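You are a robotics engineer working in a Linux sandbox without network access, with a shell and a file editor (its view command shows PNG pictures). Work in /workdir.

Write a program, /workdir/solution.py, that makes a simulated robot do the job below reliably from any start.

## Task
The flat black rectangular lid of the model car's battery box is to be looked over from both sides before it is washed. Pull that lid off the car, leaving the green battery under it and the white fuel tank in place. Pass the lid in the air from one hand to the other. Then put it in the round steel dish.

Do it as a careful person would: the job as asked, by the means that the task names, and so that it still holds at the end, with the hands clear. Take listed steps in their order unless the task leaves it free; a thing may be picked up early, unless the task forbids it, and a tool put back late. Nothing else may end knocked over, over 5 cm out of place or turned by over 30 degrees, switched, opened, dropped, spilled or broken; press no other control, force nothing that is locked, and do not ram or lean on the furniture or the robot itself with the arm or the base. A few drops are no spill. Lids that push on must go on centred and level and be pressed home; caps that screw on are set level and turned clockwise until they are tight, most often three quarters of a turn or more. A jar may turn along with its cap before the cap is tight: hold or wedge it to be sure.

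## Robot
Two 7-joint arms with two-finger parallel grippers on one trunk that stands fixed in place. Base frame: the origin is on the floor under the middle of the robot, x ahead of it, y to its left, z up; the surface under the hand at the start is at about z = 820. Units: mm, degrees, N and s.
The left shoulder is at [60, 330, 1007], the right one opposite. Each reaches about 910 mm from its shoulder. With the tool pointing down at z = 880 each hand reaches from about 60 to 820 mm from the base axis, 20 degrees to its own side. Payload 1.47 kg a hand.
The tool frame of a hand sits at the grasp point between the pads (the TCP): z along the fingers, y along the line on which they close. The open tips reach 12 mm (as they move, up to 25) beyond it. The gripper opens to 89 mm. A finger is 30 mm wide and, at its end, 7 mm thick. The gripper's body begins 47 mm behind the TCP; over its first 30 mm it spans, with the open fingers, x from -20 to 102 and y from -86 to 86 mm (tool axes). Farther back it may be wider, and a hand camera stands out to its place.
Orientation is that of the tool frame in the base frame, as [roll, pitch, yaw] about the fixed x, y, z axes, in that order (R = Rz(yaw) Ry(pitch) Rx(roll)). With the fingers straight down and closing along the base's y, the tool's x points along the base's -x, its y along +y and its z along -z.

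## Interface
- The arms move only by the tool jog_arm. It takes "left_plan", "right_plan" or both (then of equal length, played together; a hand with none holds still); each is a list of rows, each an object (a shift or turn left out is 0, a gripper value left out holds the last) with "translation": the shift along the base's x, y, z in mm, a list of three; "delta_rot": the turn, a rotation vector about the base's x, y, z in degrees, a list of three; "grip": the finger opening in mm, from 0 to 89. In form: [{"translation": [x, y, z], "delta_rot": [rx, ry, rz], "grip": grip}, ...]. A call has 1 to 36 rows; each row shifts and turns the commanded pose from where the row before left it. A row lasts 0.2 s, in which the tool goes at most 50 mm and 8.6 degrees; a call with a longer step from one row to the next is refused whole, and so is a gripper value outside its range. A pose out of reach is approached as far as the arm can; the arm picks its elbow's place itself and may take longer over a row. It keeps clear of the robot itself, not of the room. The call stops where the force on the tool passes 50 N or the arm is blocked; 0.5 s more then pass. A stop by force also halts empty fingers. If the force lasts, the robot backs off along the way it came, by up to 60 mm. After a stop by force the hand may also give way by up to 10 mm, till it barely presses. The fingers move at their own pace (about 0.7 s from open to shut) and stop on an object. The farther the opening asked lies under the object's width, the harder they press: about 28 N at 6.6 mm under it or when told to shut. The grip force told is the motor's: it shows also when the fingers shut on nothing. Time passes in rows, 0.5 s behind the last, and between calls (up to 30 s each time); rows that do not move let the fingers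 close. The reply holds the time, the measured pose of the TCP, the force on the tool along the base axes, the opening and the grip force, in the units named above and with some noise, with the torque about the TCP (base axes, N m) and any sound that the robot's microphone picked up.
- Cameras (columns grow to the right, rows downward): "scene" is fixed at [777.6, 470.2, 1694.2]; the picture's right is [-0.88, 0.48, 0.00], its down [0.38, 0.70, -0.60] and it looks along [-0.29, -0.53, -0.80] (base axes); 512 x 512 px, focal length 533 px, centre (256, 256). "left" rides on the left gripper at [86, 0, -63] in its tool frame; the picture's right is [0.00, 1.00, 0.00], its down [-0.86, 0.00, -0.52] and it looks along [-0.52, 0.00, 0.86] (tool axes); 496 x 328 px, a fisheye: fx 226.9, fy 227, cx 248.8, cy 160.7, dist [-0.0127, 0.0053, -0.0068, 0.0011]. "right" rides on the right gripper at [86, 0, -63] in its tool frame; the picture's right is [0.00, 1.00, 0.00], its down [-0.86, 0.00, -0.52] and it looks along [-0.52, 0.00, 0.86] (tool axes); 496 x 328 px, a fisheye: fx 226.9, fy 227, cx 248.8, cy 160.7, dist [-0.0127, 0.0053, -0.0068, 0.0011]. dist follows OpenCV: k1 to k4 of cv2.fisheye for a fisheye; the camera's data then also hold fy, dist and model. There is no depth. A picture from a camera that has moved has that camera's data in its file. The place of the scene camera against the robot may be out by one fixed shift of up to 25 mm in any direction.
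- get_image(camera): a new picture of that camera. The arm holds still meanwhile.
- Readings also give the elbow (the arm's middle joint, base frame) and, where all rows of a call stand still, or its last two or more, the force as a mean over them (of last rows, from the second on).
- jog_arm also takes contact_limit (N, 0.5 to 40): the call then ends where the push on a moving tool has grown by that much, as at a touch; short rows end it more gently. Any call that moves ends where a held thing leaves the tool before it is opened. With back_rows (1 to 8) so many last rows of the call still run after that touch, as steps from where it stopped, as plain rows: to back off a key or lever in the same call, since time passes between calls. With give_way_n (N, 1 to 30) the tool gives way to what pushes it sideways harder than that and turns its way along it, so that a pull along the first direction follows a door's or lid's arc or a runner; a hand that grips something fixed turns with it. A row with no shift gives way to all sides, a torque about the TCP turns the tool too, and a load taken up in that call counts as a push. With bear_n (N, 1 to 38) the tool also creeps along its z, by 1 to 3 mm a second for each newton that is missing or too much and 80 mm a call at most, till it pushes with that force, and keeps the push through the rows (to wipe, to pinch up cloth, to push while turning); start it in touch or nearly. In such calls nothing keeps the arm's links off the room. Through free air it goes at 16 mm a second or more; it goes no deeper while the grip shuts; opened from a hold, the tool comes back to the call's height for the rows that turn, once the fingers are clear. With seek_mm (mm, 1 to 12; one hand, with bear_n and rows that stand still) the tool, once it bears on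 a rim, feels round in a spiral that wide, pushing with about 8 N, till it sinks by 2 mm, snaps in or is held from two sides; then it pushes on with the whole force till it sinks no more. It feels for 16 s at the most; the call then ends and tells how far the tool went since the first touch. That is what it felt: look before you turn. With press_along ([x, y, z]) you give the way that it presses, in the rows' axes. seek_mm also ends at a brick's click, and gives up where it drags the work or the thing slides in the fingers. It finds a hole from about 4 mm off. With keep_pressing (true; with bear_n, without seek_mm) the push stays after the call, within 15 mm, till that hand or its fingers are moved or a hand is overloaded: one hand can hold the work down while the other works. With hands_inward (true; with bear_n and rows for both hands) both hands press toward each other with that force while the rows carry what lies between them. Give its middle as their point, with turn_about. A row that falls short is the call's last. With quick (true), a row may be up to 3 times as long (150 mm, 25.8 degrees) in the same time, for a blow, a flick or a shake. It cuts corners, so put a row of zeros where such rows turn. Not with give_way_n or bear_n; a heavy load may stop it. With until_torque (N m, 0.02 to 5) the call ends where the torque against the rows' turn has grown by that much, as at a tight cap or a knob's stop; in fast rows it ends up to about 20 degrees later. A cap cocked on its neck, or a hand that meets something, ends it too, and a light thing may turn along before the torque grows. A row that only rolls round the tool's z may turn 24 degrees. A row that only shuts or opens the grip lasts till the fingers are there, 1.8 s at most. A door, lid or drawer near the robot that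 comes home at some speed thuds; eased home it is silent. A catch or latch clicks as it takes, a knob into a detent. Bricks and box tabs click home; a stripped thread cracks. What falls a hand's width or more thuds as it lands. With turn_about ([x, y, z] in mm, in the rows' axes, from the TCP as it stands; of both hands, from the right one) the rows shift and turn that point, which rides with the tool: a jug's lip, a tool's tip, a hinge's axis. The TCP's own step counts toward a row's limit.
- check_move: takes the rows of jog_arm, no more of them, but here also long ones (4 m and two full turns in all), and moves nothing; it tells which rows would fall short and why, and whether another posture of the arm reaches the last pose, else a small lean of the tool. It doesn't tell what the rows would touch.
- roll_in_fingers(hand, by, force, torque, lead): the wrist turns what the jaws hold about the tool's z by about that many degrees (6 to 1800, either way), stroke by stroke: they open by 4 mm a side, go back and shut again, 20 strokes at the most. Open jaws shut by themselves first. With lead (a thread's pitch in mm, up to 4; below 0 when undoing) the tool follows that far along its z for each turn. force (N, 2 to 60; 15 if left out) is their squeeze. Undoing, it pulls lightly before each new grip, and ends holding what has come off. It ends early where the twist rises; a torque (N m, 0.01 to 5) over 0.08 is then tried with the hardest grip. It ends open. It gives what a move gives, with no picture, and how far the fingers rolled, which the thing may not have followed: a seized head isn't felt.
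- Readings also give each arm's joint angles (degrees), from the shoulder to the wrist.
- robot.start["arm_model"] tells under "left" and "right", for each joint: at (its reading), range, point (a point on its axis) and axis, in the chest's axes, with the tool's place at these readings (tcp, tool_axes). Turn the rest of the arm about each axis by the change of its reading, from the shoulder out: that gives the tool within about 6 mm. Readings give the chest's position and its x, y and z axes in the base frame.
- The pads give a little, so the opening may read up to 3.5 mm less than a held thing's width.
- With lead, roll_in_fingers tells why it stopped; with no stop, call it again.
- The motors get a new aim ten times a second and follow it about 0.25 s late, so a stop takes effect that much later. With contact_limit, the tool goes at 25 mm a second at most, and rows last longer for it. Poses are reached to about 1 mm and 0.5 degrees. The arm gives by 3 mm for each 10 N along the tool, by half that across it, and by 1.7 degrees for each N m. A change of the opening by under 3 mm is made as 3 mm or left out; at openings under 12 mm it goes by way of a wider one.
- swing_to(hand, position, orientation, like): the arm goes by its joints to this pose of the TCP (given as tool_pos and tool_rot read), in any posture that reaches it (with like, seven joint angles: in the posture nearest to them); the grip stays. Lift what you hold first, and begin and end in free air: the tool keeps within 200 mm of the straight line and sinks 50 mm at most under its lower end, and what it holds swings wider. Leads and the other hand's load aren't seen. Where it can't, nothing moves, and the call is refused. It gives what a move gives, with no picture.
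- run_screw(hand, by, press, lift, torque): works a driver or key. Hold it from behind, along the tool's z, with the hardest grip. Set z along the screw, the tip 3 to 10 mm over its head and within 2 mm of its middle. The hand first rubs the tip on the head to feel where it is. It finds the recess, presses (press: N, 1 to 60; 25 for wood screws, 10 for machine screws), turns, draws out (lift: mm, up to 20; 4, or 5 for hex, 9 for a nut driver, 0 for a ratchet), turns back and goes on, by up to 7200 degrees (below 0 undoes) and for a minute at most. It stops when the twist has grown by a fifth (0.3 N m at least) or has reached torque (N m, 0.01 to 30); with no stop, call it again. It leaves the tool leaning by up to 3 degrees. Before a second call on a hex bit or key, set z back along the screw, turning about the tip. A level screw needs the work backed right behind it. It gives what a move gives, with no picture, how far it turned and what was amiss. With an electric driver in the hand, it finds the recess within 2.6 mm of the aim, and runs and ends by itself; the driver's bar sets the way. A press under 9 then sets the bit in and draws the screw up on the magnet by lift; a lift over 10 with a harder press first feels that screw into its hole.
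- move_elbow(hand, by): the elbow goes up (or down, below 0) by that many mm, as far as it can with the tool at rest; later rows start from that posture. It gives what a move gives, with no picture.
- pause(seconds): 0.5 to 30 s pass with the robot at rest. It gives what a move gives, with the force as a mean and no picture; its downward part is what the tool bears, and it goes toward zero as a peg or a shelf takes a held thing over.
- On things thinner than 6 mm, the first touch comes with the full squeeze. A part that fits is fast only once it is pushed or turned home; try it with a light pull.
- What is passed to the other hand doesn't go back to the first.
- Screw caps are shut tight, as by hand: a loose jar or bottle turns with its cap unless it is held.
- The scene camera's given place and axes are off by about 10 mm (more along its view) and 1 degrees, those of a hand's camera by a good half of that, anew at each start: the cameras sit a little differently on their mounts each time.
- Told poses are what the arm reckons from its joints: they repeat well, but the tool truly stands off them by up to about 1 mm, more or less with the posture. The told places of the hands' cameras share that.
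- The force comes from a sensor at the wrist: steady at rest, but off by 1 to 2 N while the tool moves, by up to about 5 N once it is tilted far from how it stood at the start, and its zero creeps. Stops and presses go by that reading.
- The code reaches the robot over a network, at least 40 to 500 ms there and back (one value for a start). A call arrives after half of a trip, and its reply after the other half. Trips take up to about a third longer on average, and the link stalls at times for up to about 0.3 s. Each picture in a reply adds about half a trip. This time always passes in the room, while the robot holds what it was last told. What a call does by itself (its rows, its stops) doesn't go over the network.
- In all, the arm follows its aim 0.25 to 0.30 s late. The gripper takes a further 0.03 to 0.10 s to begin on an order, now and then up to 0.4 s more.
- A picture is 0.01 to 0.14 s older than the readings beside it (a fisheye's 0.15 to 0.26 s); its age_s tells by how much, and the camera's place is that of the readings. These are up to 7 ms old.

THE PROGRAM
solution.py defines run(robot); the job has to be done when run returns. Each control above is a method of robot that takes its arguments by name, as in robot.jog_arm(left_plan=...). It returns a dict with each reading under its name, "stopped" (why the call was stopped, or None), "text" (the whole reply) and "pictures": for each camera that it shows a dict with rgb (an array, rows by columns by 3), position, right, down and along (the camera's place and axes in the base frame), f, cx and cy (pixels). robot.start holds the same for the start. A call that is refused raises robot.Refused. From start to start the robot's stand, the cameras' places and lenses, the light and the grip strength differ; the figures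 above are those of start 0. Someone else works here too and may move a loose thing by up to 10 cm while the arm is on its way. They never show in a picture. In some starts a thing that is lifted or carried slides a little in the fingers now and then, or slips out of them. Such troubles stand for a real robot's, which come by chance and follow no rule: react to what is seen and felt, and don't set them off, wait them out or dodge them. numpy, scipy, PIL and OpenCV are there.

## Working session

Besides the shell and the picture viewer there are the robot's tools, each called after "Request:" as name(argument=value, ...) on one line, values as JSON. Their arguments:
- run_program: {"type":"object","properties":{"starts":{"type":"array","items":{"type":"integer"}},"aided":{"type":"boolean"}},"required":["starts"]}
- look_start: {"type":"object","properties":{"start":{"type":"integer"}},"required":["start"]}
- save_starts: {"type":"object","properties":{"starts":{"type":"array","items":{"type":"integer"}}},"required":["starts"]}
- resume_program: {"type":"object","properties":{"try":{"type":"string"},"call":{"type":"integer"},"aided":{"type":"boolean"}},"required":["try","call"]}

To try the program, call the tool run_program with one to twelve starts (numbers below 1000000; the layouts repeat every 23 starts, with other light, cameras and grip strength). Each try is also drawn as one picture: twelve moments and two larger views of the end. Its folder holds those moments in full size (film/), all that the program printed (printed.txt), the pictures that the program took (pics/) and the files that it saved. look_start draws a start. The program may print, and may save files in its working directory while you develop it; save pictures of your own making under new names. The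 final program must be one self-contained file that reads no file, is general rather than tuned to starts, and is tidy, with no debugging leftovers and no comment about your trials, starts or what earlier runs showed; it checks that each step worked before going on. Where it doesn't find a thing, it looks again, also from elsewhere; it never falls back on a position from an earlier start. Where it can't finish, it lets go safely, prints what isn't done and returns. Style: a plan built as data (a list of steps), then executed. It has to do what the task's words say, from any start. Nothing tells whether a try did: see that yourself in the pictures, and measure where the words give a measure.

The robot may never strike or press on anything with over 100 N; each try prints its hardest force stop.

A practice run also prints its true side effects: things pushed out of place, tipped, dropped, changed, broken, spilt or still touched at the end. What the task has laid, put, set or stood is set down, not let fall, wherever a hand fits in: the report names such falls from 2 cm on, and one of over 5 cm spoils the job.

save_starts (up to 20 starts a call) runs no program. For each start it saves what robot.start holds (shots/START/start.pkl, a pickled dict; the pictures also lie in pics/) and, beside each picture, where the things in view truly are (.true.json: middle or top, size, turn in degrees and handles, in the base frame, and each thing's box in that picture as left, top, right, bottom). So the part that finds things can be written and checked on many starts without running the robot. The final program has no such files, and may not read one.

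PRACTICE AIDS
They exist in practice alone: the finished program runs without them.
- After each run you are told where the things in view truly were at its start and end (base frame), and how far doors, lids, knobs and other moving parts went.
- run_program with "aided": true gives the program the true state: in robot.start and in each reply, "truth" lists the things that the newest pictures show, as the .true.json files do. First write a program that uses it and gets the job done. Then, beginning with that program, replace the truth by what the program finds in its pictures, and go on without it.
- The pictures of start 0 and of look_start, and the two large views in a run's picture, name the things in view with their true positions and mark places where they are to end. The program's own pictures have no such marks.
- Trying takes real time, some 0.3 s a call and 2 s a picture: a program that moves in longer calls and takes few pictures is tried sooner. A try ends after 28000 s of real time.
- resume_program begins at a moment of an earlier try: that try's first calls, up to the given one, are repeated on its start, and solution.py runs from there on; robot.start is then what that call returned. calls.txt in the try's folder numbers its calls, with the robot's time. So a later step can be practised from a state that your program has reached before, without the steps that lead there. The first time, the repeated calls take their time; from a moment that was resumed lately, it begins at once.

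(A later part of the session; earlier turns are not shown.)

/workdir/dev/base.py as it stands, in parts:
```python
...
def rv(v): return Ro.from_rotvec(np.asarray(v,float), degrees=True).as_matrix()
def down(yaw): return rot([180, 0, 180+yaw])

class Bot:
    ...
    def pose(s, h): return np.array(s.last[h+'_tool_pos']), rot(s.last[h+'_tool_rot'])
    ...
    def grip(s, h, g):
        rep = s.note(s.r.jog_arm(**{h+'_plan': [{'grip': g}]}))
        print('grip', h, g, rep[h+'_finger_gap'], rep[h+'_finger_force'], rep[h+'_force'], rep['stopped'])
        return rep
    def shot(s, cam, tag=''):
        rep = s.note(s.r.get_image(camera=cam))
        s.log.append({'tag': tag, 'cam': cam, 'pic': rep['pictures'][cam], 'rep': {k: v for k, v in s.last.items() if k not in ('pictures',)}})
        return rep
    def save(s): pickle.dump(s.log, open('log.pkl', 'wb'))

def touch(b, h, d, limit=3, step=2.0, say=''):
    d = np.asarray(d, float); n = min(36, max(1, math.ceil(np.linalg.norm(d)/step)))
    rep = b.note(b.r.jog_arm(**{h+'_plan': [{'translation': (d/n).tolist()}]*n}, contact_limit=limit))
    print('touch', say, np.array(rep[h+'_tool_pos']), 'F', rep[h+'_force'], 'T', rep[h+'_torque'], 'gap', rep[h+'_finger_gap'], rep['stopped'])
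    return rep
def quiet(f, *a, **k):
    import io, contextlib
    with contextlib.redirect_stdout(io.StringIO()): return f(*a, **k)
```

Request:
run_program(starts=[1,3,4,5,6,7,8,9,10,11,12,13], aided=true)

```text
start 1: the program ran to its end; ended at 50 s after 35 calls; force stops 0; side effects: none; picture: runs/010_start1/film.png
truly, at the start (base frame, mm): model car middle [741.0, 128.0, 880.0], turned -57.0 degrees; battery box lid middle [717.0, 111.0, 860.0], turned -57.0 degrees; steel parts dish middle [500.0, 0.0, 832.0], turned -90.0 degrees; front foam wheel middle [616.0, 173.0, 850.0], turned -57.0 degrees; front left suspension arm middle [652.0, 189.0, 841.0], turned to -0.0 degrees (shut 0.0, open 4.0); front left tie rod middle [670.0, 168.0, 849.0], turned to 0.0 degrees (shut -20.0, open 20.0); front belt pulley middle [671.0, 137.0, 842.0], turned to 1.4 degrees (shut 0.0, open 360.0); exhaust coupler middle [655.0, 115.0, 833.0], turned -90.0 degrees; exhaust coupler middle [667.0, 100.0, 833.0], turned -90.0 degrees; front right suspension arm middle [725.0, 236.0, 841.0], turned to -0.0 degrees (shut 0.0, open 4.0)
truly, at the end (base frame, mm): model car middle [742.0, 128.0, 880.0], turned -57.0 degrees; battery box lid middle [500.0, -2.0, 831.0], turned -89.0 degrees; steel parts dish middle [500.0, 0.0, 832.0], turned -90.0 degrees; pinion gear middle [654.0, 39.0, 824.0], turned -90.0 degrees; clutch shoe middle [667.0, -4.0, 822.0], turned -51.0 degrees; clutch shoe middle [669.0, 23.0, 822.0], turned -54.0 degrees; clutch nut middle [669.0, 55.0, 830.0], turned -80.0 degrees; cup washer middle [683.0, 1.0, 821.0], turned -90.0 degrees; clutch screw middle [692.0, -8.0, 822.0], turned -28.0 degrees; thrust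 ring middle [692.0, -16.0, 821.0], turned -90.0 degrees; exhaust coupler middle [667.0, 100.0, 833.0], turned -90.0 degrees; exhaust coupler middle [655.0, 115.0, 833.0], turned -90.0 degrees; exhaust coupler middle [681.0, 83.0, 833.0], turned -90.0 degrees; flywheel middle [695.0, 47.0, 826.0], turned -54.0 degrees; wheel nut middle [608.0, 168.0, 850.0], turned -57.0 degrees; clutch bell middle [722.0, 8.0, 833.0], turned -90.0 degrees
truly, parts that move: front left suspension arm turns from 0 (shut) to 4 (open) degrees: -0 at the start, -0 to -0 on the way, -0 at the end; front left tie rod turns from -20 (shut) to 20 (open) degrees: 0 at the start, 0 to 0 on the way, 0 at the end; front belt pulley turns from 0 (shut) to 360 (open) degrees: 1.4 at the start, 1.3 to 2.3 on the way, 1.9 at the end; front right suspension arm turns from 0 (shut) to 4 (open) degrees: -0 at the start, -0 to -0 on the way, -0 at the end; tank lid turns from 0 (shut) to 85 (open) degrees: -0 at the start, -0 to -0 on the way, -0 at the end; front right tie rod turns from -20 (shut) to 20 (open) degrees: 0 at the start, 0 to 0 on the way, 0 at the end; front left steering knuckle turns from -18 (shut) to 18 (open) degrees: -0 at the start, -0 to -0 on the way, -0 at the end

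start 3: the program ran to its end; ended at 43 s after 35 calls; force stops 0; side effects: none; picture: runs/010_start3/film.png
truly, at the start (base frame, mm): model car middle [691.0, 78.0, 880.0], turned -57.0 degrees; battery box lid middle [667.0, 61.0, 860.0], turned -57.0 degrees; steel parts dish middle [450.0, -50.0, 832.0], turned -90.0 degrees; front foam wheel middle [566.0, 123.0, 850.0], turned -57.0 degrees; front left steering knuckle middle [574.0, 128.0, 850.0], turned to -0.0 degrees (shut -18.0, open 18.0); front left suspension arm middle [602.0, 139.0, 841.0], turned to -0.0 degrees (shut 0.0, open 4.0); front left tie rod middle [620.0, 118.0, 849.0], turned to 0.0 degrees (shut -20.0, open 20.0); front belt pulley middle [621.0, 87.0, 842.0], turned to 1.4 degrees (shut 0.0, open 360.0); exhaust coupler middle [605.0, 65.0, 833.0], turned -90.0 degrees; clutch shoe middle [617.0, -54.0, 822.0], turned -51.0 degrees; pinion gear middle [604.0, -11.0, 824.0], turned -90.0 degrees; exhaust coupler middle [617.0, 50.0, 833.0], turned -90.0 degrees; clutch shoe middle [619.0, -27.0, 822.0], turned -54.0 degrees
truly, at the end (base frame, mm): model car middle [692.0, 77.0, 880.0], turned -57.0 degrees; battery box lid middle [450.0, -54.0, 831.0], turned -89.0 degrees; steel parts dish middle [450.0, -50.0, 832.0], turned -90.0 degrees; pinion gear middle [604.0, -11.0, 824.0], turned -90.0 degrees; clutch shoe middle [617.0, -54.0, 822.0], turned -51.0 degrees; clutch shoe middle [619.0, -27.0, 822.0], turned -54.0 degrees; clutch nut middle [619.0, 5.0, 830.0], turned -80.0 degrees; cup washer middle [633.0, -49.0, 821.0], turned -90.0 degrees; clutch screw middle [642.0, -58.0, 822.0], turned -28.0 degrees; thrust ring middle [642.0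, -66.0, 821.0], turned -90.0 degrees; exhaust coupler middle [617.0, 50.0, 833.0], turned -90.0 degrees; exhaust coupler middle [605.0, 65.0, 833.0], turned -90.0 degrees; exhaust coupler middle [631.0, 33.0, 833.0], turned -90.0 degrees; flywheel middle [645.0, -3.0, 826.0], turned -54.0 degrees; wheel nut middle [559.0, 117.0, 850.0], turned -57.0 degrees; clutch bell middle [672.0, -42.0, 833.0], turned -90.0 degrees
truly, parts that move: front left steering knuckle turns from -18 (shut) to 18 (open) degrees: -0 at the start, -0 to -0 on the way, -0 at the end; front left suspension arm turns from 0 (shut) to 4 (open) degrees: -0 at the start, -0 to -0 on the way, -0 at the end; front left tie rod turns from -20 (shut) to 20 (open) degrees: 0 at the start, 0 to 0 on the way, 0 at the end; front belt pulley turns from 0 (shut) to 360 (open) degrees: 1.4 at the start, 0.8 to 2.8 on the way, 2.8 at the end; tank lid turns from 0 (shut) to 85 (open) degrees: -0 at the start, -0 to -0 on the way, -0 at the end; front right tie rod turns from -20 (shut) to 20 (open) degrees: 0 at the start, 0 to 0 on the way, 0 at the end; front right suspension arm turns from 0 (shut) to 4 (open) degrees: -0 at the start, -0 to -0 on the way, -0 at the end

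start 4: the program ran to its end; ended at 50 s after 35 calls; force stops 0; side effects: none; picture: runs/010_start4/film.png
truly, at the start (base frame, mm): model car middle [741.0, 128.0, 880.0], turned -57.0 degrees; battery box lid middle [717.0, 110.0, 860.0], turned -57.0 degrees; steel parts dish middle [500.0, 0.0, 832.0], turned -90.0 degrees; front foam wheel middle [616.0, 173.0, 850.0], turned -57.0 degrees; front left suspension arm middle [652.0, 189.0, 841.0], turned to -0.0 degrees (shut 0.0, open 4.0); front left tie rod middle [670.0, 168.0, 849.0], turned to 0.0 degrees (shut -20.0, open 20.0); front belt pulley middle [671.0, 137.0, 842.0], turned to 1.4 degrees (shut 0.0, open 360.0); exhaust coupler middle [655.0, 115.0, 833.0], turned -90.0 degrees; exhaust coupler middle [667.0, 100.0, 833.0], turned -90.0 degrees; front right suspension arm middle [725.0, 236.0, 841.0], turned to -0.0 degrees (shut 0.0, open 4.0); clutch shoe middle [667.0, -4.0, 822.0], turned -51.0 degrees; exhaust coupler middle [681.0, 83.0, 833.0], turned -90.0 degrees; front right tie rod middle [738.0, 213.0, 849.0], turned to 0.0 degrees (shut -20.0, open 20.0); front right steering knuckle middle [743.0, 256.0, 850.0], turned to -0.0 degrees (shut -18.0, open 18.0)
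truly, at the end (base frame, mm): model car middle [742.0, 127.0, 880.0], turned -57.0 degrees; battery box lid middle [499.0, -4.0, 831.0], turned -89.0 degrees; steel parts dish middle [500.0, 0.0, 832.0], turned -90.0 degrees; pinion gear middle [654.0, 39.0, 824.0], turned -90.0 degrees; clutch shoe middle [667.0, -4.0, 822.0], turned -51.0 degrees; clutch shoe middle [669.0, 22.0, 822.0], turned -54.0 degrees; clutch nut middle [669.0, 54.0, 830.0], turned -80.0 degrees; cup washer middle [683.0, 1.0, 821.0], turned -90.0 degrees; clutch screw middle [692.0, -8.0, 822.0], turned -28.0 degrees; thrust ring middle [692.0, -16.0, 821.0], turned -90.0 degrees; exhaust coupler middle [667.0, 100.0, 833.0], turned -90.0 degrees; exhaust coupler middle [655.0, 115.0, 833.0], turned -90.0 degrees; exhaust coupler middle [681.0, 83.0, 833.0], turned -90.0 degrees; flywheel middle [695.0, 46.0, 826.0], turned -54.0 degrees; wheel nut middle [609.0, 167.0, 850.0], turned -57.0 degrees; clutch bell middle [722.0, 8.0, 833.0], turned -90.0 degrees
truly, parts that move: front left suspension arm turns from 0 (shut) to 4 (open) degrees: -0 at the start, -0 to -0 on the way, -0 at the end; front left tie rod turns from -20 (shut) to 20 (open) degrees: 0 at the start, 0 to 0 on the way, 0 at the end; front belt pulley turns from 0 (shut) to 360 (open) degrees: 1.4 at the start, 1.4 to 2.8 on the way, 2.8 at the end; front right suspension arm turns from 0 (shut) to 4 (open) degrees: -0 at the start, -0 to -0 on the way, -0 at the end; front right tie rod turns from -20 (shut) to 20 (open) degrees: 0 at the start, 0 to 0 on the way, 0 at the end; front right steering knuckle turns from -18 (shut) to 18 (open) degrees: -0 at the start, -0 to -0 on the way, -0 at the end; tank lid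 turns from 0 (shut) to 85 (open) degrees: -0 at the start, -0 to -0 on the way, -0 at the end; front left steering knuckle turns from -18 (shut) to 18 (open) degrees: -0 at the start, -0 to -0 on the way, -0 at the end

start 5: the program ran to its end; ended at 42 s after 35 calls; force stops 0; side effects: none; picture: runs/010_start5/film.png
truly, at the start (base frame, mm): model car middle [741.0, 78.0, 880.0], turned -57.0 degrees; battery box lid middle [717.0, 60.0, 860.0], turned -57.0 degrees; steel parts dish middle [500.0, -50.0, 832.0], turned -90.0 degrees; front foam wheel middle [616.0, 123.0, 850.0], turned -57.0 degrees; front left steering knuckle middle [624.0, 128.0, 850.0], turned to -0.0 degrees (shut -18.0, open 18.0)
truly, at the end (base frame, mm): model car middle [742.0, 77.0, 880.0], turned -57.0 degrees; battery box lid middle [501.0, -53.0, 831.0], turned -89.0 degrees; steel parts dish middle [500.0, -50.0, 832.0], turned -90.0 degrees; pinion gear middle [654.0, -11.0, 824.0], turned -90.0 degrees; clutch shoe middle [667.0, -54.0, 822.0], turned -51.0 degrees; clutch shoe middle [669.0, -28.0, 822.0], turned -54.0 degrees; clutch nut middle [669.0, 4.0, 830.0], turned -80.0 degrees; cup washer middle [683.0, -49.0, 821.0], turned -90.0 degrees; clutch screw middle [692.0, -58.0, 822.0], turned -28.0 degrees; thrust ring middle [692.0, -66.0, 821.0], turned -90.0 degrees; exhaust coupler middle [667.0, 50.0, 833.0], turned -90.0 degrees; exhaust coupler middle [655.0, 65.0, 833.0], turned -90.0 degrees; exhaust coupler middle [681.0, 33.0, 833.0], turned -90.0 degrees; flywheel middle [695.0, -4.0, 826.0], turned -54.0 degrees; wheel nut middle [609.0, 117.0, 850.0], turned -57.0 degrees; clutch bell middle [722.0, -42.0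, 833.0], turned -90.0 degrees
truly, parts that move: front left steering knuckle turns from -18 (shut) to 18 (open) degrees: -0 at the start, -0 to -0 on the way, -0 at the end; tank lid turns from 0 (shut) to 85 (open) degrees: -0 at the start, -0 to -0 on the way, -0 at the end; front belt pulley turns from 0 (shut) to 360 (open) degrees: 1.4 at the start, 1.4 to 3.3 on the way, 2.6 at the end; front left tie rod turns from -20 (shut) to 20 (open) degrees: 0 at the start, 0 to 0 on the way, 0 at the end; front left suspension arm turns from 0 (shut) to 4 (open) degrees: -0 at the start, -0 to -0 on the way, -0 at the end; front right tie rod turns from -20 (shut) to 20 (open) degrees: 0 at the start, 0 to 0 on the way, 0 at the end; front right suspension arm turns from 0 (shut) to 4 (open) degrees: -0 at the start, -0 to -0 on the way, -0 at the end

start 6: the program ran to its end; ended at 42 s after 35 calls; force stops 0; side effects: none; picture: runs/010_start6/film.png
truly, at the start (base frame, mm): model car middle [691.0, 78.0, 880.0], turned -57.0 degrees; battery box lid middle [667.0, 60.0, 860.0], turned -57.0 degrees; steel parts dish middle [450.0, -50.0, 832.0], turned -90.0 degrees; front foam wheel middle [566.0, 123.0, 850.0], turned -57.0 degrees; front left suspension arm middle [602.0, 139.0, 841.0], turned to -0.0 degrees (shut 0.0, open 4.0); front left tie rod middle [620.0, 118.0, 849.0], turned to 0.0 degrees (shut -20.0, open 20.0); front belt pulley middle [621.0, 87.0, 842.0], turned to 1.4 degrees (shut 0.0, open 360.0); exhaust coupler middle [605.0, 65.0, 833.0], turned -90.0 degrees; nitro engine middle [652.0, -237.0, 865.0], turned -110.0 degrees; clutch shoe middle [617.0, -54.0, 822.0], turned -51.0 degrees; exhaust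 coupler middle [617.0, 50.0, 833.0], turned -90.0 degrees; clutch shoe middle [619.0, -28.0, 822.0], turned -54.0 degrees
truly, at the end (base frame, mm): model car middle [692.0, 77.0, 880.0], turned -57.0 degrees; battery box lid middle [451.0, -55.0, 831.0], turned -90.0 degrees; steel parts dish middle [450.0, -50.0, 832.0], turned -90.0 degrees; pinion gear middle [604.0, -11.0, 824.0], turned -90.0 degrees; clutch shoe middle [617.0, -54.0, 822.0], turned -51.0 degrees; clutch shoe middle [619.0, -28.0, 822.0], turned -54.0 degrees; cup washer middle [633.0, -49.0, 821.0], turned -90.0 degrees; clutch nut middle [619.0, 4.0, 830.0], turned -80.0 degrees; thrust ring middle [642.0, -66.0, 821.0], turned -90.0 degrees; exhaust coupler middle [617.0, 50.0, 833.0], turned -90.0 degrees; exhaust coupler middle [605.0, 65.0, 833.0], turned -90.0 degrees; exhaust coupler middle [631.0, 33.0, 833.0], turned -90.0 degrees; flywheel middle [645.0, -4.0, 826.0], turned -54.0 degrees; wheel nut middle [559.0, 117.0, 850.0], turned -57.0 degrees; clutch bell middle [672.0, -42.0, 833.0], turned -90.0 degrees; front foam wheel middle [567.0, 122.0, 850.0], turned -57.0 degrees
truly, parts that move: front left suspension arm turns from 0 (shut) to 4 (open) degrees: -0 at the start, -0 to -0 on the way, -0 at the end; front left tie rod turns from -20 (shut) to 20 (open) degrees: 0 at the start, 0 to 0 on the way, 0 at the end; front belt pulley turns from 0 (shut) to 360 (open) degrees: 1.4 at the start, 1.4 to 4 on the way, 4 at the end; tank lid turns from 0 (shut) to 85 (open) degrees: -0 at the start, -0 to -0 on the way, -0 at the end; front left steering knuckle turns from -18 (shut) to 18 (open) degrees: -0 at the start, -0 to -0 on the way, -0 at the end; front right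 tie rod turns from -20 (shut) to 20 (open) degrees: 0 at the start, 0 to 0 on the way, 0 at the end; front right suspension arm turns from 0 (shut) to 4 (open) degrees: -0 at the start, -0 to -0 on the way, -0 at the end; front right steering knuckle turns from -18 (shut) to 18 (open) degrees: -0 at the start, -0 to -0 on the way, -0 at the end

start 7: the program ran to its end; ended at 45 s after 35 calls; force stops 0; side effects: battery lid was dropped, not set down; battery box lid was let fall 9 cm into its place; picture: runs/010_start7/film.png
truly, at the start (base frame, mm): model car middle [741.0, 128.0, 880.0], turned -57.0 degrees; battery box lid middle [717.0, 110.0, 860.0], turned -57.0 degrees; steel parts dish middle [500.0, 0.0, 832.0], turned -90.0 degrees; front foam wheel middle [616.0, 173.0, 850.0], turned -57.0 degrees; front left steering knuckle middle [624.0, 178.0, 850.0], turned to -0.0 degrees (shut -18.0, open 18.0)
truly, at the end (base frame, mm): model car middle [742.0, 127.0, 880.0], turned -57.0 degrees; battery box lid middle [579.0, 60.0, 827.0], turned -47.0 degrees; steel parts dish middle [500.0, 0.0, 832.0], turned -90.0 degrees; wheel nut middle [609.0, 167.0, 850.0], turned -57.0 degrees; front foam wheel middle [617.0, 172.0, 850.0], turned -57.0 degrees; front left steering knuckle middle [625.0, 177.0, 850.0], turned to -0.0 degrees (shut -18.0, open 18.0); pinion gear middle [654.0, 39.0, 824.0], turned -90.0 degrees; exhaust coupler middle [655.0, 115.0, 833.0], turned -90.0 degrees; clutch nut middle [669.0, 54.0, 830.0], turned -80.0 degrees; clutch shoe middle [667.0, -4.0, 822.0], turned -51.0 degrees; clutch shoe middle [669.0, 22.0, 822.0], turned -54.0 degrees; exhaust coupler middle [667.0, 100.0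, 833.0], turned -90.0 degrees; front belt pulley middle [672.0, 136.0, 842.0], turned to 4.8 degrees (shut 0.0, open 360.0); exhaust coupler middle [681.0, 83.0, 833.0], turned -90.0 degrees; front left suspension arm middle [653.0, 188.0, 841.0], turned to -0.0 degrees (shut 0.0, open 4.0); front left tie rod middle [670.0, 167.0, 849.0], turned to 0.0 degrees (shut -20.0, open 20.0)
truly, parts that move: front left steering knuckle turns from -18 (shut) to 18 (open) degrees: -0 at the start, -0 to -0 on the way, -0 at the end; tank lid turns from 0 (shut) to 85 (open) degrees: -0 at the start, -0 to -0 on the way, -0 at the end; front belt pulley turns from 0 (shut) to 360 (open) degrees: 1.4 at the start, 1.4 to 7.9 on the way, 4.8 at the end; front left tie rod turns from -20 (shut) to 20 (open) degrees: 0 at the start, 0 to 0 on the way, 0 at the end; front left suspension arm turns from 0 (shut) to 4 (open) degrees: -0 at the start, -0 to -0 on the way, -0 at the end; front right tie rod turns from -20 (shut) to 20 (open) degrees: 0 at the start, 0 to 0 on the way, 0 at the end

start 8: the program ran to its end; ended at 42 s after 35 calls; force stops 0; side effects: none; picture: runs/010_start8/film.png
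truly, at the start (base frame, mm): model car middle [741.0, 78.0, 880.0], turned -57.0 degrees; battery box lid middle [717.0, 60.0, 860.0], turned -57.0 degrees; steel parts dish middle [500.0, -50.0, 832.0], turned -90.0 degrees; front foam wheel middle [616.0, 123.0, 850.0], turned -57.0 degrees; front left steering knuckle middle [624.0, 128.0, 850.0], turned to -0.0 degrees (shut -18.0, open 18.0); front left suspension arm middle [652.0, 139.0, 841.0], turned to -0.0 degrees (shut 0.0, open 4.0); front left tie rod middle [670.0, 118.0, 849.0], turned to 0.0 degrees (shut -20.0, open 20.0)
truly, at the end (base frame, mm): model car middle [742.0, 77.0, 880.0], turned -57.0 degrees; battery box lid middle [500.0, -53.0, 831.0], turned -90.0 degrees; steel parts dish middle [500.0, -50.0, 832.0], turned -90.0 degrees; pinion gear middle [654.0, -11.0, 824.0], turned -90.0 degrees; clutch shoe middle [667.0, -54.0, 822.0], turned -51.0 degrees; clutch shoe middle [669.0, -28.0, 822.0], turned -54.0 degrees; clutch nut middle [669.0, 4.0, 830.0], turned -80.0 degrees; cup washer middle [683.0, -49.0, 821.0], turned -90.0 degrees; thrust ring middle [692.0, -66.0, 821.0], turned -90.0 degrees; exhaust coupler middle [667.0, 50.0, 833.0], turned -90.0 degrees; exhaust coupler middle [655.0, 65.0, 833.0], turned -90.0 degrees; exhaust coupler middle [681.0, 33.0, 833.0], turned -90.0 degrees; flywheel middle [695.0, -4.0, 826.0], turned -54.0 degrees; wheel nut middle [609.0, 117.0, 850.0], turned -57.0 degrees; clutch bell middle [722.0, -42.0, 833.0], turned -90.0 degrees; front foam wheel middle [617.0, 122.0, 850.0], turned -57.0 degrees
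truly, parts that move: front left steering knuckle turns from -18 (shut) to 18 (open) degrees: -0 at the start, -0 to -0 on the way, -0 at the end; front left suspension arm turns from 0 (shut) to 4 (open) degrees: -0 at the start, -0 to -0 on the way, -0 at the end; front left tie rod turns from -20 (shut) to 20 (open) degrees: 0 at the start, 0 to 0 on the way, 0 at the end; tank lid turns from 0 (shut) to 85 (open) degrees: -0 at the start, -0 to -0 on the way, -0 at the end; front belt pulley turns from 0 (shut) to 360 (open) degrees: 1.4 at the start, 1.4 to 4.7 on the way, 4 at the end; front right tie rod turns from -20 (shut) to 20 (open) degrees: 0 at the start, 0 to 0 on the way, 0 at the end; front right suspension arm turns from 0 (shut) to 4 (open) degrees: -0 at the start, -0 to -0 on the way, -0 at the end

start 9: the program ran to its end; ended at 50 s after 35 calls; force stops 0; side effects: none; picture: runs/010_start9/film.png
truly, at the start (base frame, mm): model car middle [691.0, 78.0, 880.0], turned -57.0 degrees; battery box lid middle [667.0, 61.0, 860.0], turned -57.0 degrees; steel parts dish middle [450.0, -50.0, 832.0], turned -90.0 degrees; front foam wheel middle [566.0, 123.0, 850.0], turned -57.0 degrees; front left steering knuckle middle [574.0, 128.0, 850.0], turned to -0.0 degrees (shut -18.0, open 18.0); front left suspension arm middle [602.0, 139.0, 841.0], turned to -0.0 degrees (shut 0.0, open 4.0); front left tie rod middle [620.0, 118.0, 849.0], turned to 0.0 degrees (shut -20.0, open 20.0); front belt pulley middle [621.0, 87.0, 842.0], turned to 1.4 degrees (shut 0.0, open 360.0); exhaust coupler middle [605.0, 65.0, 833.0], turned -90.0 degrees; clutch shoe middle [617.0, -54.0, 822.0], turned -51.0 degrees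; pinion gear middle [604.0, -11.0, 824.0], turned -90.0 degrees; exhaust coupler middle [617.0, 50.0, 833.0], turned -90.0 degrees; clutch shoe middle [619.0, -27.0, 822.0], turned -54.0 degrees; clutch nut middle [619.0, 5.0, 830.0], turned -80.0 degrees; nitro engine middle [652.0, -237.0, 865.0], turned -110.0 degrees; exhaust coupler middle [631.0, 33.0, 833.0], turned -90.0 degrees
truly, at the end (base frame, mm): model car middle [692.0, 77.0, 880.0], turned -57.0 degrees; battery box lid middle [451.0, -53.0, 831.0], turned -91.0 degrees; steel parts dish middle [450.0, -50.0, 832.0], turned -90.0 degrees; pinion gear middle [604.0, -11.0, 824.0], turned -90.0 degrees; clutch shoe middle [617.0, -54.0, 822.0], turned -51.0 degrees; clutch shoe middle [619.0, -27.0, 822.0], turned -54.0 degrees; clutch nut middle [619.0, 5.0, 830.0], turned -80.0 degrees; cup washer middle [633.0, -49.0, 821.0], turned -90.0 degrees; clutch screw middle [642.0, -58.0, 822.0], turned -28.0 degrees; thrust ring middle [642.0, -66.0, 821.0], turned -90.0 degrees; exhaust coupler middle [617.0, 50.0, 833.0], turned -90.0 degrees; exhaust coupler middle [605.0, 65.0, 833.0], turned -90.0 degrees; exhaust coupler middle [631.0, 33.0, 833.0], turned -90.0 degrees; flywheel middle [645.0, -3.0, 826.0], turned -54.0 degrees; wheel nut middle [559.0, 117.0, 850.0], turned -57.0 degrees; clutch bell middle [672.0, -42.0, 833.0], turned -90.0 degrees
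truly, parts that move: front left steering knuckle turns from -18 (shut) to 18 (open) degrees: -0 at the start, -0 to -0 on the way, -0 at the end; front left suspension arm turns from 0 (shut) to 4 (open) degrees: -0 at the start, -0 to -0 on the way, -0 at the end; front left tie rod turns from -20 (shut) to 20 (open) degrees: 0 at the start, 0 to 0 on the way, 0 at the end; front belt pulley turns from 0 (shut) to 360 (open) degrees: 1.4 at the start, 1.4 to 2.8 on the way, 2.8 at the end; tank lid turns from 0 (shut) to 85 (open) degrees: -0 at the start, -0 to -0 on the way, -0 at the end; front right tie rod turns from -20 (shut) to 20 (open) degrees: 0 at the start, 0 to 0 on the way, 0 at the end; front right suspension arm turns from 0 (shut) to 4 (open) degrees: -0 at the start, -0 to -0 on the way, -0 at the end

start 10: the program ran to its end; ended at 43 s after 35 calls; force stops 0; side effects: none; picture: runs/010_start10/film.png
truly, at the start (base frame, mm): model car middle [741.0, 128.0, 880.0], turned -57.0 degrees; battery box lid middle [717.0, 110.0, 860.0], turned -57.0 degrees; steel parts dish middle [500.0, 0.0, 832.0], turned -90.0 degrees; front foam wheel middle [616.0, 173.0, 850.0], turned -57.0 degrees; front left suspension arm middle [652.0, 189.0, 841.0], turned to -0.0 degrees (shut 0.0, open 4.0); front left tie rod middle [670.0, 168.0, 849.0], turned to 0.0 degrees (shut -20.0, open 20.0); front belt pulley middle [671.0, 137.0, 842.0], turned to 1.4 degrees (shut 0.0, open 360.0); exhaust coupler middle [655.0, 115.0, 833.0], turned -90.0 degrees; exhaust coupler middle [667.0, 100.0, 833.0], turned -90.0 degrees; exhaust coupler middle [681.0, 83.0, 833.0], turned -90.0 degrees; pinion gear middle [654.0, 39.0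, 824.0], turned -90.0 degrees; clutch nut middle [669.0, 54.0, 830.0], turned -80.0 degrees; front right suspension arm middle [725.0, 236.0, 841.0], turned to -0.0 degrees (shut 0.0, open 4.0); tank lid middle [751.0, 145.0, 877.0], turned to -0.0 degrees (shut 0.0, open 85.0); front right tie rod middle [738.0, 213.0, 849.0], turned to 0.0 degrees (shut -20.0, open 20.0); front right steering knuckle middle [743.0, 256.0, 850.0], turned to -0.0 degrees (shut -18.0, open 18.0)
truly, at the end (base frame, mm): model car middle [742.0, 127.0, 880.0], turned -57.0 degrees; battery box lid middle [708.0, 111.0, 862.0], turned -58.0 degrees; steel parts dish middle [500.0, 0.0, 832.0], turned -90.0 degrees; wheel nut middle [609.0, 167.0, 850.0], turned -57.0 degrees; front foam wheel middle [616.0, 173.0, 850.0], turned -57.0 degrees; front left steering knuckle middle [624.0, 178.0, 850.0], turned to -0.0 degrees (shut -18.0, open 18.0); front left suspension arm middle [652.0, 189.0, 841.0], turned to -0.0 degrees (shut 0.0, open 4.0); front left tie rod middle [670.0, 168.0, 849.0], turned to 0.0 degrees (shut -20.0, open 20.0); front belt pulley middle [671.0, 137.0, 842.0], turned to 1.9 degrees (shut 0.0, open 360.0); exhaust coupler middle [655.0, 115.0, 833.0], turned -90.0 degrees; exhaust coupler middle [667.0, 100.0, 833.0], turned -90.0 degrees
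truly, parts that move: front left suspension arm turns from 0 (shut) to 4 (open) degrees: -0 at the start, -0 to -0 on the way, -0 at the end; front left tie rod turns from -20 (shut) to 20 (open) degrees: 0 at the start, 0 to 0 on the way, 0 at the end; front belt pulley turns from 0 (shut) to 360 (open) degrees: 1.4 at the start, 1.4 to 2.2 on the way, 1.9 at the end; front right suspension arm turns from 0 (shut) to 4 (open) degrees: -0 at the start, -0 to -0 on the way, -0 at the end; tank lid turns from 0 (shut) to 85 (open) degrees: -0 at the start, -0 to -0 on the way, -0 at the end; front right tie rod turns from -20 (shut) to 20 (open) degrees: 0 at the start, 0 to 0 on the way, 0 at the end; front right steering knuckle turns from -18 (shut) to 18 (open) degrees: -0 at the start, -0 to -0 on the way, -0 at the end; front left steering knuckle turns from -18 (shut) to 18 (open) degrees: -0 at the start, -0 to -0 on the way, -0 at the end

start 11: the program ran to its end; ended at 49 s after 35 calls; force stops 0; side effects: none; picture: runs/010_start11/film.png
truly, at the start (base frame, mm): model car middle [741.0, 78.0, 880.0], turned -57.0 degrees; battery box lid middle [717.0, 60.0, 860.0], turned -57.0 degrees; steel parts dish middle [500.0, -50.0, 832.0], turned -90.0 degrees; front foam wheel middle [616.0, 123.0, 850.0], turned -57.0 degrees; front left steering knuckle middle [624.0, 128.0, 850.0], turned to -0.0 degrees (shut -18.0, open 18.0); front left suspension arm middle [652.0, 139.0, 841.0], turned to -0.0 degrees (shut 0.0, open 4.0); front left tie rod middle [670.0, 118.0, 849.0], turned to 0.0 degrees (shut -20.0, open 20.0)
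truly, at the end (base frame, mm): model car middle [742.0, 77.0, 880.0], turned -57.0 degrees; battery box lid middle [501.0, -53.0, 831.0], turned -91.0 degrees; steel parts dish middle [500.0, -50.0, 832.0], turned -90.0 degrees; pinion gear middle [654.0, -11.0, 824.0], turned -90.0 degrees; clutch shoe middle [667.0, -54.0, 822.0], turned -51.0 degrees; clutch shoe middle [669.0, -28.0, 822.0], turned -54.0 degrees; cup washer middle [683.0, -49.0, 821.0], turned -90.0 degrees; clutch nut middle [669.0, 4.0, 830.0], turned -80.0 degrees; clutch screw middle [692.0, -58.0, 822.0], turned -28.0 degrees; thrust ring middle [692.0, -66.0, 821.0], turned -90.0 degrees; exhaust coupler middle [667.0, 50.0, 833.0], turned -90.0 degrees; exhaust coupler middle [655.0, 65.0, 833.0], turned -90.0 degrees; exhaust coupler middle [681.0, 33.0, 833.0], turned -90.0 degrees; flywheel middle [695.0, -4.0, 826.0], turned -54.0 degrees; wheel nut middle [609.0, 117.0, 850.0], turned -57.0 degrees; clutch bell middle [722.0, -42.0, 833.0], turned -90.0 degrees
truly, parts that move: front left steering knuckle turns from -18 (shut) to 18 (open) degrees: -0 at the start, -0 to -0 on the way, -0 at the end; front left suspension arm turns from 0 (shut) to 4 (open) degrees: -0 at the start, -0 to -0 on the way, -0 at the end; front left tie rod turns from -20 (shut) to 20 (open) degrees: 0 at the start, 0 to 0 on the way, 0 at the end; tank lid turns from 0 (shut) to 85 (open) degrees: -0 at the start, -0 to -0 on the way, -0 at the end; front belt pulley turns from 0 (shut) to 360 (open) degrees: 1.4 at the start, 1.4 to 5.7 on the way, 4.3 at the end; front right tie rod turns from -20 (shut) to 20 (open) degrees: 0 at the start, 0 to 0 on the way, 0 at the end; front right suspension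 arm turns from 0 (shut) to 4 (open) degrees: -0 at the start, -0 to -0 on the way, -0 at the end

start 12: the program ran to its end; ended at 53 s after 35 calls; force stops 0; side effects: none; picture: runs/010_start12/film.png
truly, at the start (base frame, mm): model car middle [741.0, 128.0, 880.0], turned -57.0 degrees; battery box lid middle [717.0, 110.0, 860.0], turned -57.0 degrees; steel parts dish middle [500.0, 0.0, 832.0], turned -90.0 degrees; front foam wheel middle [616.0, 173.0, 850.0], turned -57.0 degrees; front left steering knuckle middle [624.0, 178.0, 850.0], turned to -0.0 degrees (shut -18.0, open 18.0); front left suspension arm middle [652.0, 189.0, 841.0], turned to -0.0 degrees (shut 0.0, open 4.0); front left tie rod middle [670.0, 168.0, 849.0], turned to 0.0 degrees (shut -20.0, open 20.0); exhaust coupler middle [655.0, 115.0, 833.0], turned -90.0 degrees; front belt pulley middle [671.0, 137.0, 842.0], turned to 1.4 degrees (shut 0.0, open 360.0); exhaust coupler middle [667.0, 100.0, 833.0], turned -90.0 degrees
truly, at the end (base frame, mm): model car middle [742.0, 127.0, 880.0], turned -57.0 degrees; battery box lid middle [499.0, -6.0, 831.0], turned -91.0 degrees; steel parts dish middle [500.0, 0.0, 832.0], turned -90.0 degrees; pinion gear middle [654.0, 39.0, 824.0], turned -90.0 degrees; clutch shoe middle [667.0, -4.0, 822.0], turned -51.0 degrees; clutch shoe middle [669.0, 22.0, 822.0], turned -54.0 degrees; clutch nut middle [669.0, 54.0, 830.0], turned -80.0 degrees; cup washer middle [683.0, 1.0, 821.0], turned -90.0 degrees; thrust ring middle [692.0, -16.0, 821.0], turned -90.0 degrees; exhaust coupler middle [667.0, 100.0, 833.0], turned -90.0 degrees; exhaust coupler middle [655.0, 115.0, 833.0], turned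 -90.0 degrees; exhaust coupler middle [681.0, 83.0, 833.0], turned -90.0 degrees; flywheel middle [695.0, 46.0, 826.0], turned -54.0 degrees; wheel nut middle [609.0, 167.0, 850.0], turned -57.0 degrees; front foam wheel middle [617.0, 172.0, 850.0], turned -57.0 degrees; clutch bell middle [722.0, 8.0, 833.0], turned -90.0 degrees
truly, parts that move: front left steering knuckle turns from -18 (shut) to 18 (open) degrees: -0 at the start, -0 to -0 on the way, -0 at the end; front left suspension arm turns from 0 (shut) to 4 (open) degrees: -0 at the start, -0 to -0 on the way, -0 at the end; front left tie rod turns from -20 (shut) to 20 (open) degrees: 0 at the start, 0 to 0 on the way, 0 at the end; front belt pulley turns from 0 (shut) to 360 (open) degrees: 1.4 at the start, 1.4 to 3.8 on the way, 2.7 at the end; tank lid turns from 0 (shut) to 85 (open) degrees: -0 at the start, -0 to -0 on the way, -0 at the end; front right tie rod turns from -20 (shut) to 20 (open) degrees: 0 at the start, 0 to 0 on the way, 0 at the end

start 13: the program ran to its end; ended at 48 s after 35 calls; force stops 0; side effects: none; picture: runs/010_start13/film.png
truly, at the start (base frame, mm): model car middle [741.0, 78.0, 880.0], turned -57.0 degrees; battery box lid middle [717.0, 60.0, 860.0], turned -57.0 degrees; steel parts dish middle [500.0, -50.0, 832.0], turned -90.0 degrees; front foam wheel middle [616.0, 123.0, 850.0], turned -57.0 degrees; front left steering knuckle middle [624.0, 128.0, 850.0], turned to -0.0 degrees (shut -18.0, open 18.0)
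truly, at the end (base frame, mm): model car middle [742.0, 76.0, 880.0], turned -57.0 degrees; battery box lid middle [499.0, -54.0, 831.0], turned -90.0 degrees; steel parts dish middle [500.0, -50.0, 832.0], turned -90.0 degrees; pinion gear middle [654.0, -11.0, 824.0], turned -90.0 degrees; clutch shoe middle [667.0, -54.0, 822.0], turned -51.0 degrees; clutch shoe middle [669.0, -28.0, 822.0], turned -54.0 degrees; clutch nut middle [669.0, 4.0, 830.0], turned -80.0 degrees; cup washer middle [683.0, -49.0, 821.0], turned -90.0 degrees; clutch screw middle [692.0, -58.0, 822.0], turned -28.0 degrees; thrust ring middle [692.0, -66.0, 821.0], turned -90.0 degrees; exhaust coupler middle [667.0, 50.0, 833.0], turned -90.0 degrees; exhaust coupler middle [655.0, 65.0, 833.0], turned -90.0 degrees; exhaust coupler middle [681.0, 33.0, 833.0], turned -90.0 degrees; flywheel middle [695.0, -4.0, 826.0], turned -54.0 degrees; wheel nut middle [609.0, 116.0, 850.0], turned -57.0 degrees; clutch bell middle [722.0, -42.0, 833.0], turned -90.0 degrees
truly, parts that move: front left steering knuckle turns from -18 (shut) to 18 (open) degrees: -0 at the start, -0 to -0 on the way, -0 at the end; tank lid turns from 0 (shut) to 85 (open) degrees: -0 at the start, -0 to -0 on the way, -0 at the end; front belt pulley turns from 0 (shut) to 360 (open) degrees: 1.4 at the start, 1.4 to 5.4 on the way, 5.4 at the end; front left tie rod turns from -20 (shut) to 20 (open) degrees: 0 at the start, 0 to 0 on the way, 0 at the end; front left suspension arm turns from 0 (shut) to 4 (open) degrees: -0 at the start, -0 to -0 on the way, -0 at the end; front right tie rod turns from -20 (shut) to 20 (open) degrees: 0 at the start, 0 to 0 on the way, 0 at the end; front right suspension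 arm turns from 0 (shut) to 4 (open) degrees: -0 at the start, -0 to -0 on the way, -0 at the end
```

```bash
cd /workdir; for s in 7 10; do echo == $s; head -12 runs/010_start$s/out.txt | cut -c1-190; done; for s in 1 3 4 5 6 8 9 11 12 13; do echo -n "$s: "; grep -E "REL (gripped|at t|both|down)" runs/010_start$s/out.txt | sed -E 's/REL ([a-z]+) t [0-9.]+ (\[[^]]*\]) lid \[[^]]*\] (\S+ \S+) gap (\S+ \S+).*/\1 \2 \3 g\4/' | tr -s ' ' | tr '\n' '|'; echo; done
```

```text
== 7
touch nub [701.6 116.3 885.8] F [0.3, 0.1, 0.8] T [0.03, 0.05, 0.0] gap 19.9 stopped in row 15 (left hand): the force on the tool changed by as much as was asked; the commanded pose now lies
grip left 0 5.6 27.0 [-2.0, -1.4, 2.0] None
REL gripped t 12.8 [ -9.96 -16.06  25.65] lid [719.0, 108.0, 860.0] -57.0 0 gap 5.6 27.0 None [] dish [500.0, 0.0, 832.0]
REL pulled t 14.7 [-10.55 -15.31  25.77] lid [719.0, 110.0, 870.0] -57.0 1 gap 5.6 26.9 None ['heard: pop'] dish [500.0, 0.0, 832.0]
REL up t 16.3 [-10.21 -14.73  25.57] lid [718.0, 110.0, 916.0] -57.0 1 gap 5.6 27.1 None [] dish [500.0, 0.0, 832.0]
REL up t 16.3 [-10.21 -14.73  25.57] lid [718.0, 110.0, 916.0] -57.0 1 gap 5.6 27.1 None [] dish [500.0, 0.0, 832.0]
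REL off car t 18.2 [ 14.23  19.12 123.78] lid [579.0, 60.0, 827.0] -47.0 0 gap 0.0 22.6 stopped in row 5 (left hand): the held thing left the tool; the commanded pose is now the measured one
REL at meeting t 20.6 [-179.03  -33.5   142.73] lid [579.0, 60.0, 827.0] -47.0 0 gap 0.0 22.5 None [] dish [500.0, 0.0, 832.0]
REL at meeting t 20.6 [-179.03  -33.5   142.73] lid [579.0, 60.0, 827.0] -47.0 0 gap 0.0 22.5 None [] dish [500.0, 0.0, 832.0]
move right [ 409.24   -6.35 1038.98] -> [ 409.6   -6.  1039. ] angerr 0.14 None F [-0.9, -2.4, 1.4] gap 50.1 J [28.9, -15.6, 0.2, 132.9, 52.6, 50.7, -91.8] []
REL far t 23.5 [-178.85  -33.6   142.5 ] lid [579.0, 60.0, 827.0] -47.0 0 gap 0.0 22.6 None [] dish [500.0, 0.0, 832.0]
move right [409.52  50.22 982.41] -> [409.7  49.7 983. ] angerr 0.25 None F [-1.3, -2.1, 1.7] gap 50.1 J [33.2, -5.6, 4.3, 131.8, 61.3, 40.1, -97.4] []
== 10
touch nub [701.8 117.5 886.8] F [0.0, -0.1, 0.7] T [0.05, -0.01, 0.02] gap 20.3 stopped in row 13 (left hand): the force on the tool changed by as much as was asked; the commanded pose now l
grip left 0 5.6 26.4 [-0.2, -0.2, -0.1] None
REL gripped t 10.8 [ -9.69 -15.04  26.71] lid [718.0, 110.0, 860.0] -57.0 0 gap 5.6 26.4 None [] dish [500.0, 0.0, 832.0]
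REL pulled t 12.7 [-10.02 -14.9   26.41] lid [718.0, 111.0, 872.0] -57.0 1 gap 5.6 26.9 None ['heard: pop'] dish [500.0, 0.0, 832.0]
REL up t 14.1 [-2.39 -9.94 76.45] lid [708.0, 111.0, 862.0] -58.0 9 gap 0.0 22.0 stopped in row 5 (left hand): the held thing left the tool; the commanded pose is now the measured one [] dis
REL up t 14.1 [-2.39 -9.94 76.45] lid [708.0, 111.0, 862.0] -58.0 9 gap 0.0 22.0 None [] dish [500.0, 0.0, 832.0]
REL off car t 15.8 [-121.62  -10.04   86.41] lid [708.0, 111.0, 862.0] -58.0 9 gap 0.0 21.6 None [] dish [500.0, 0.0, 832.0]
REL at meeting t 18.2 [-307.52    4.52   94.51] lid [708.0, 111.0, 862.0] -58.0 9 gap 0.0 22.3 None [] dish [500.0, 0.0, 832.0]
REL at meeting t 18.2 [-307.52    4.52   94.51] lid [708.0, 111.0, 862.0] -58.0 9 gap 0.0 22.3 None [] dish [500.0, 0.0, 832.0]
move right [ 401.42   -2.21 1038.77] -> [ 401.7   -2.7 1038. ] angerr 0.24 None F [-0.2, -0.5, -0.3] gap 50.0 J [30.5, -16.7, -0.3, 134.2, 52.8, 49.5, -90.9] []
REL far t 20.9 [-307.69    3.74   93.8 ] lid [708.0, 111.0, 862.0] -58.0 9 gap 0.0 22.6 None [] dish [500.0, 0.0, 832.0]
move right [401.92  54.25 982.1 ] -> [402.   54.7 982.9] angerr 0.27 None F [0.0, -0.1, 0.0] gap 50.0 J [35.0, -6.2, 4.0, 132.6, 61.5, 39.0, -96.3] []
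1: gripped [ -9.39 -14.99 25.45] -57.0 0 g5.7 24.5|at [ -8.41 -14.38 26.51] -90.0 20 g5.7 25.3|both [ 8.62 0.04 34.7 ] -89.0 20 g28.3 26.4|down [ 9.54 -0.61 34.21] -89.0 20 g28.3 25.3|
3: gripped [ -8.5 -14.86 26.28] -57.0 0 g5.6 26.7|at [ -7.74 -15.63 27.75] -90.0 21 g5.6 27.0|both [ 9.67 0.19 36.72] -89.0 21 g29.0 27.6|down [ 9.25 -0.05 36.86] -89.0 21 g29.0 28.4|
4: gripped [ -9.79 -14.93 25.84] -57.0 0 g5.5 26.4|at [ -7.68 -14.52 29.26] -90.0 23 g5.5 26.5|both [ 8.18 -0.26 36.66] -90.0 23 g29.3 27.8|down [ 8.89 0.05 36.66] -90.0 22 g29.3 27.9|
5: gripped [-10.01 -14.74 26.84] -57.0 0 g5.5 27.0|at [ -9.87 -15.16 26.76] -90.0 20 g5.5 26.9|both [ 9.73 -0.01 34.81] -89.0 20 g28.4 27.9|down [ 9.39 -0.21 34.49] -89.0 20 g28.4 27.7|
6: gripped [ -9.64 -15.73 25.68] -57.0 0 g5.6 25.0|at [ -9.23 -15.25 25.48] -90.0 20 g5.6 24.8|both [10.98 -1.84 36.3 ] -91.0 20 g28.4 25.4|down [ 9.49 -1.64 37.56] -90.0 25 g28.4 26.2|
8: gripped [ -9.46 -15.48 26.34] -57.0 0 g5.5 27.3|at [ -9.52 -15.49 26.35] -90.0 20 g5.5 26.3|both [ 9.66 -0.1 35.87] -90.0 20 g28.5 28.0|down [ 9.41 0.4 35.65] -90.0 20 g28.5 28.3|
9: gripped [ -9.9 -15.65 25.64] -57.0 0 g5.5 27.0|at [ -9.62 -15.44 25.84] -90.0 20 g5.5 26.5|both [11.02 0.37 34.76] -91.0 20 g28.3 27.5|down [10.59 -0.15 35.18] -91.0 20 g28.3 28.0|
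11: gripped [ -9.63 -15.63 24.99] -57.0 0 g5.7 27.1|at [ -9.94 -15.73 25.33] -90.0 20 g5.7 27.1|both [12.01 -0.36 34.7 ] -91.0 20 g28.3 28.0|down [11.17 0.36 34.51] -91.0 20 g28.3 27.9|
12: gripped [ -9.34 -14.95 26.17] -57.0 0 g5.6 23.8|at [ -9.46 -15.39 27.48] -90.0 20 g5.6 23.4|both [ 8.46 0.16 34.21] -90.0 20 g28.4 25.5|down [ 6.74 -0.11 36.04] -90.0 27 g28.4 24.5|
13: gripped [ -9.16 -15.22 26.09] -57.0 0 g5.6 26.9|at [ -9.15 -15.73 26.55] -90.0 20 g5.6 27.0|both [ 9.52 0.12 34.12] -90.0 20 g28.3 27.9|down [ 9.82 -0.62 34.06] -90.0 20 g28.3 28.1|
```

```bash
cd /workdir; cat >> dev/base.py <<'E'
def ori(yaw, lean=(0,0,0)): return rv(lean)@down(yaw)
def heard(rep): return [l for l in rep['text'].split('\n') if 'heard' in l]
def rel(b, h, say):
    t = b.truth['battery box lid']; p, R = b.pose(h)
    print('REL', say, 't', b.last['clock'], R.T@(np.array(t['centre'])-p), 'lid', t['centre'], t['yaw'], t['tilt'], 'gap', b.last[h+'_finger_gap'], b.last[h+'_finger_force'], (b.last['stopped'] or '')[:60], heard(b.last))
def run(robot):
    import contextlib, traceback
    b = Bot(robot)
    with open('out.txt','w') as f, contextlib.redirect_stdout(f):
        try: job(b)
        except Exception: print(traceback.format_exc())
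    b.save()
E
cat > dev/ex8.py <<'E'
def job(b):
    h = 'left'
    quiet(b.move, 'right', [330,-220,1100], down(-30))
    lid = b.truth['battery box lid']; c = np.array(lid['centre']); c[2] = 861.5
    quiet(b.move, h, c+[-30,0,90], down(33), grip=20)
    b.shot(h, 'over')
    lid = b.truth['battery box lid']; c = np.array(lid['centre']); c[2] = 861.5
    a = np.radians(lid['yaw']); u = -np.array([np.cos(a), np.sin(a), 0]); v = np.array([-np.sin(a), np.cos(a), 0])
    yaw = lid['yaw']+90; R = down(yaw)
    quiet(b.move, h, c+15*u-9*v+[0,0,60], R)
    quiet(b.move, h, c+15*u-9*v+[0,0,34], R)
    touch(b, h, [0,0,-15], step=1.0, say='nub')
    b.grip(h, 0)
    b.shot(h, 'gripped'); rel(b, h, 'gripped')
    p0 = b.pose(h)[0]
    quiet(b.move, h, p0+[0,0,7], R, step=2); rel(b, h, 'pulled')
    quiet(b.move, h, p0-17*v+[0,0,7], R, step=5); rel(b, h, 'shifted')
    touch(b, h, [0,0,-10], limit=2, step=1.0, say='rest'); rel(b, h, 'rest')
    b.grip(h, 16); rel(b, h, 'open')
    quiet(b.move, h, p0-17*v+[0,0,40], R); b.shot(h, 'rested'); rel(b, h, 'rested')
    c = np.array(b.truth['battery box lid']['centre'])
    R = down(yaw+90)
    quiet(b.move, h, c+[0,0,62], R, grip=38)
    quiet(b.move, h, c+[0,0,35], R)
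    touch(b, h, [0,0,-20], step=1.0, say='side')
    b.grip(h, 0); b.shot(h, 'regripped'); rel(b, h, 'regripped')
    for i in range(3):
        quiet(b.move, h, b.pose(h)[0]+[0,0,19], R, step=10); rel(b, h, 'up')
    for i in range(3):
        quiet(b.move, h, b.pose(h)[0]-40*v, R, step=25); rel(b, h, 'off car')
    for q in ([500,140,950],[400,140,950],[400,240,950],[400,140,950]):
        quiet(b.move, h, q, R, step=25); rel(b, h, 'carry')
    b.shot(h, 'end'); rel(b, h, 'end')
E
cat dev/base.py dev/ex8.py > solution.py
```

```text
(no output)
```

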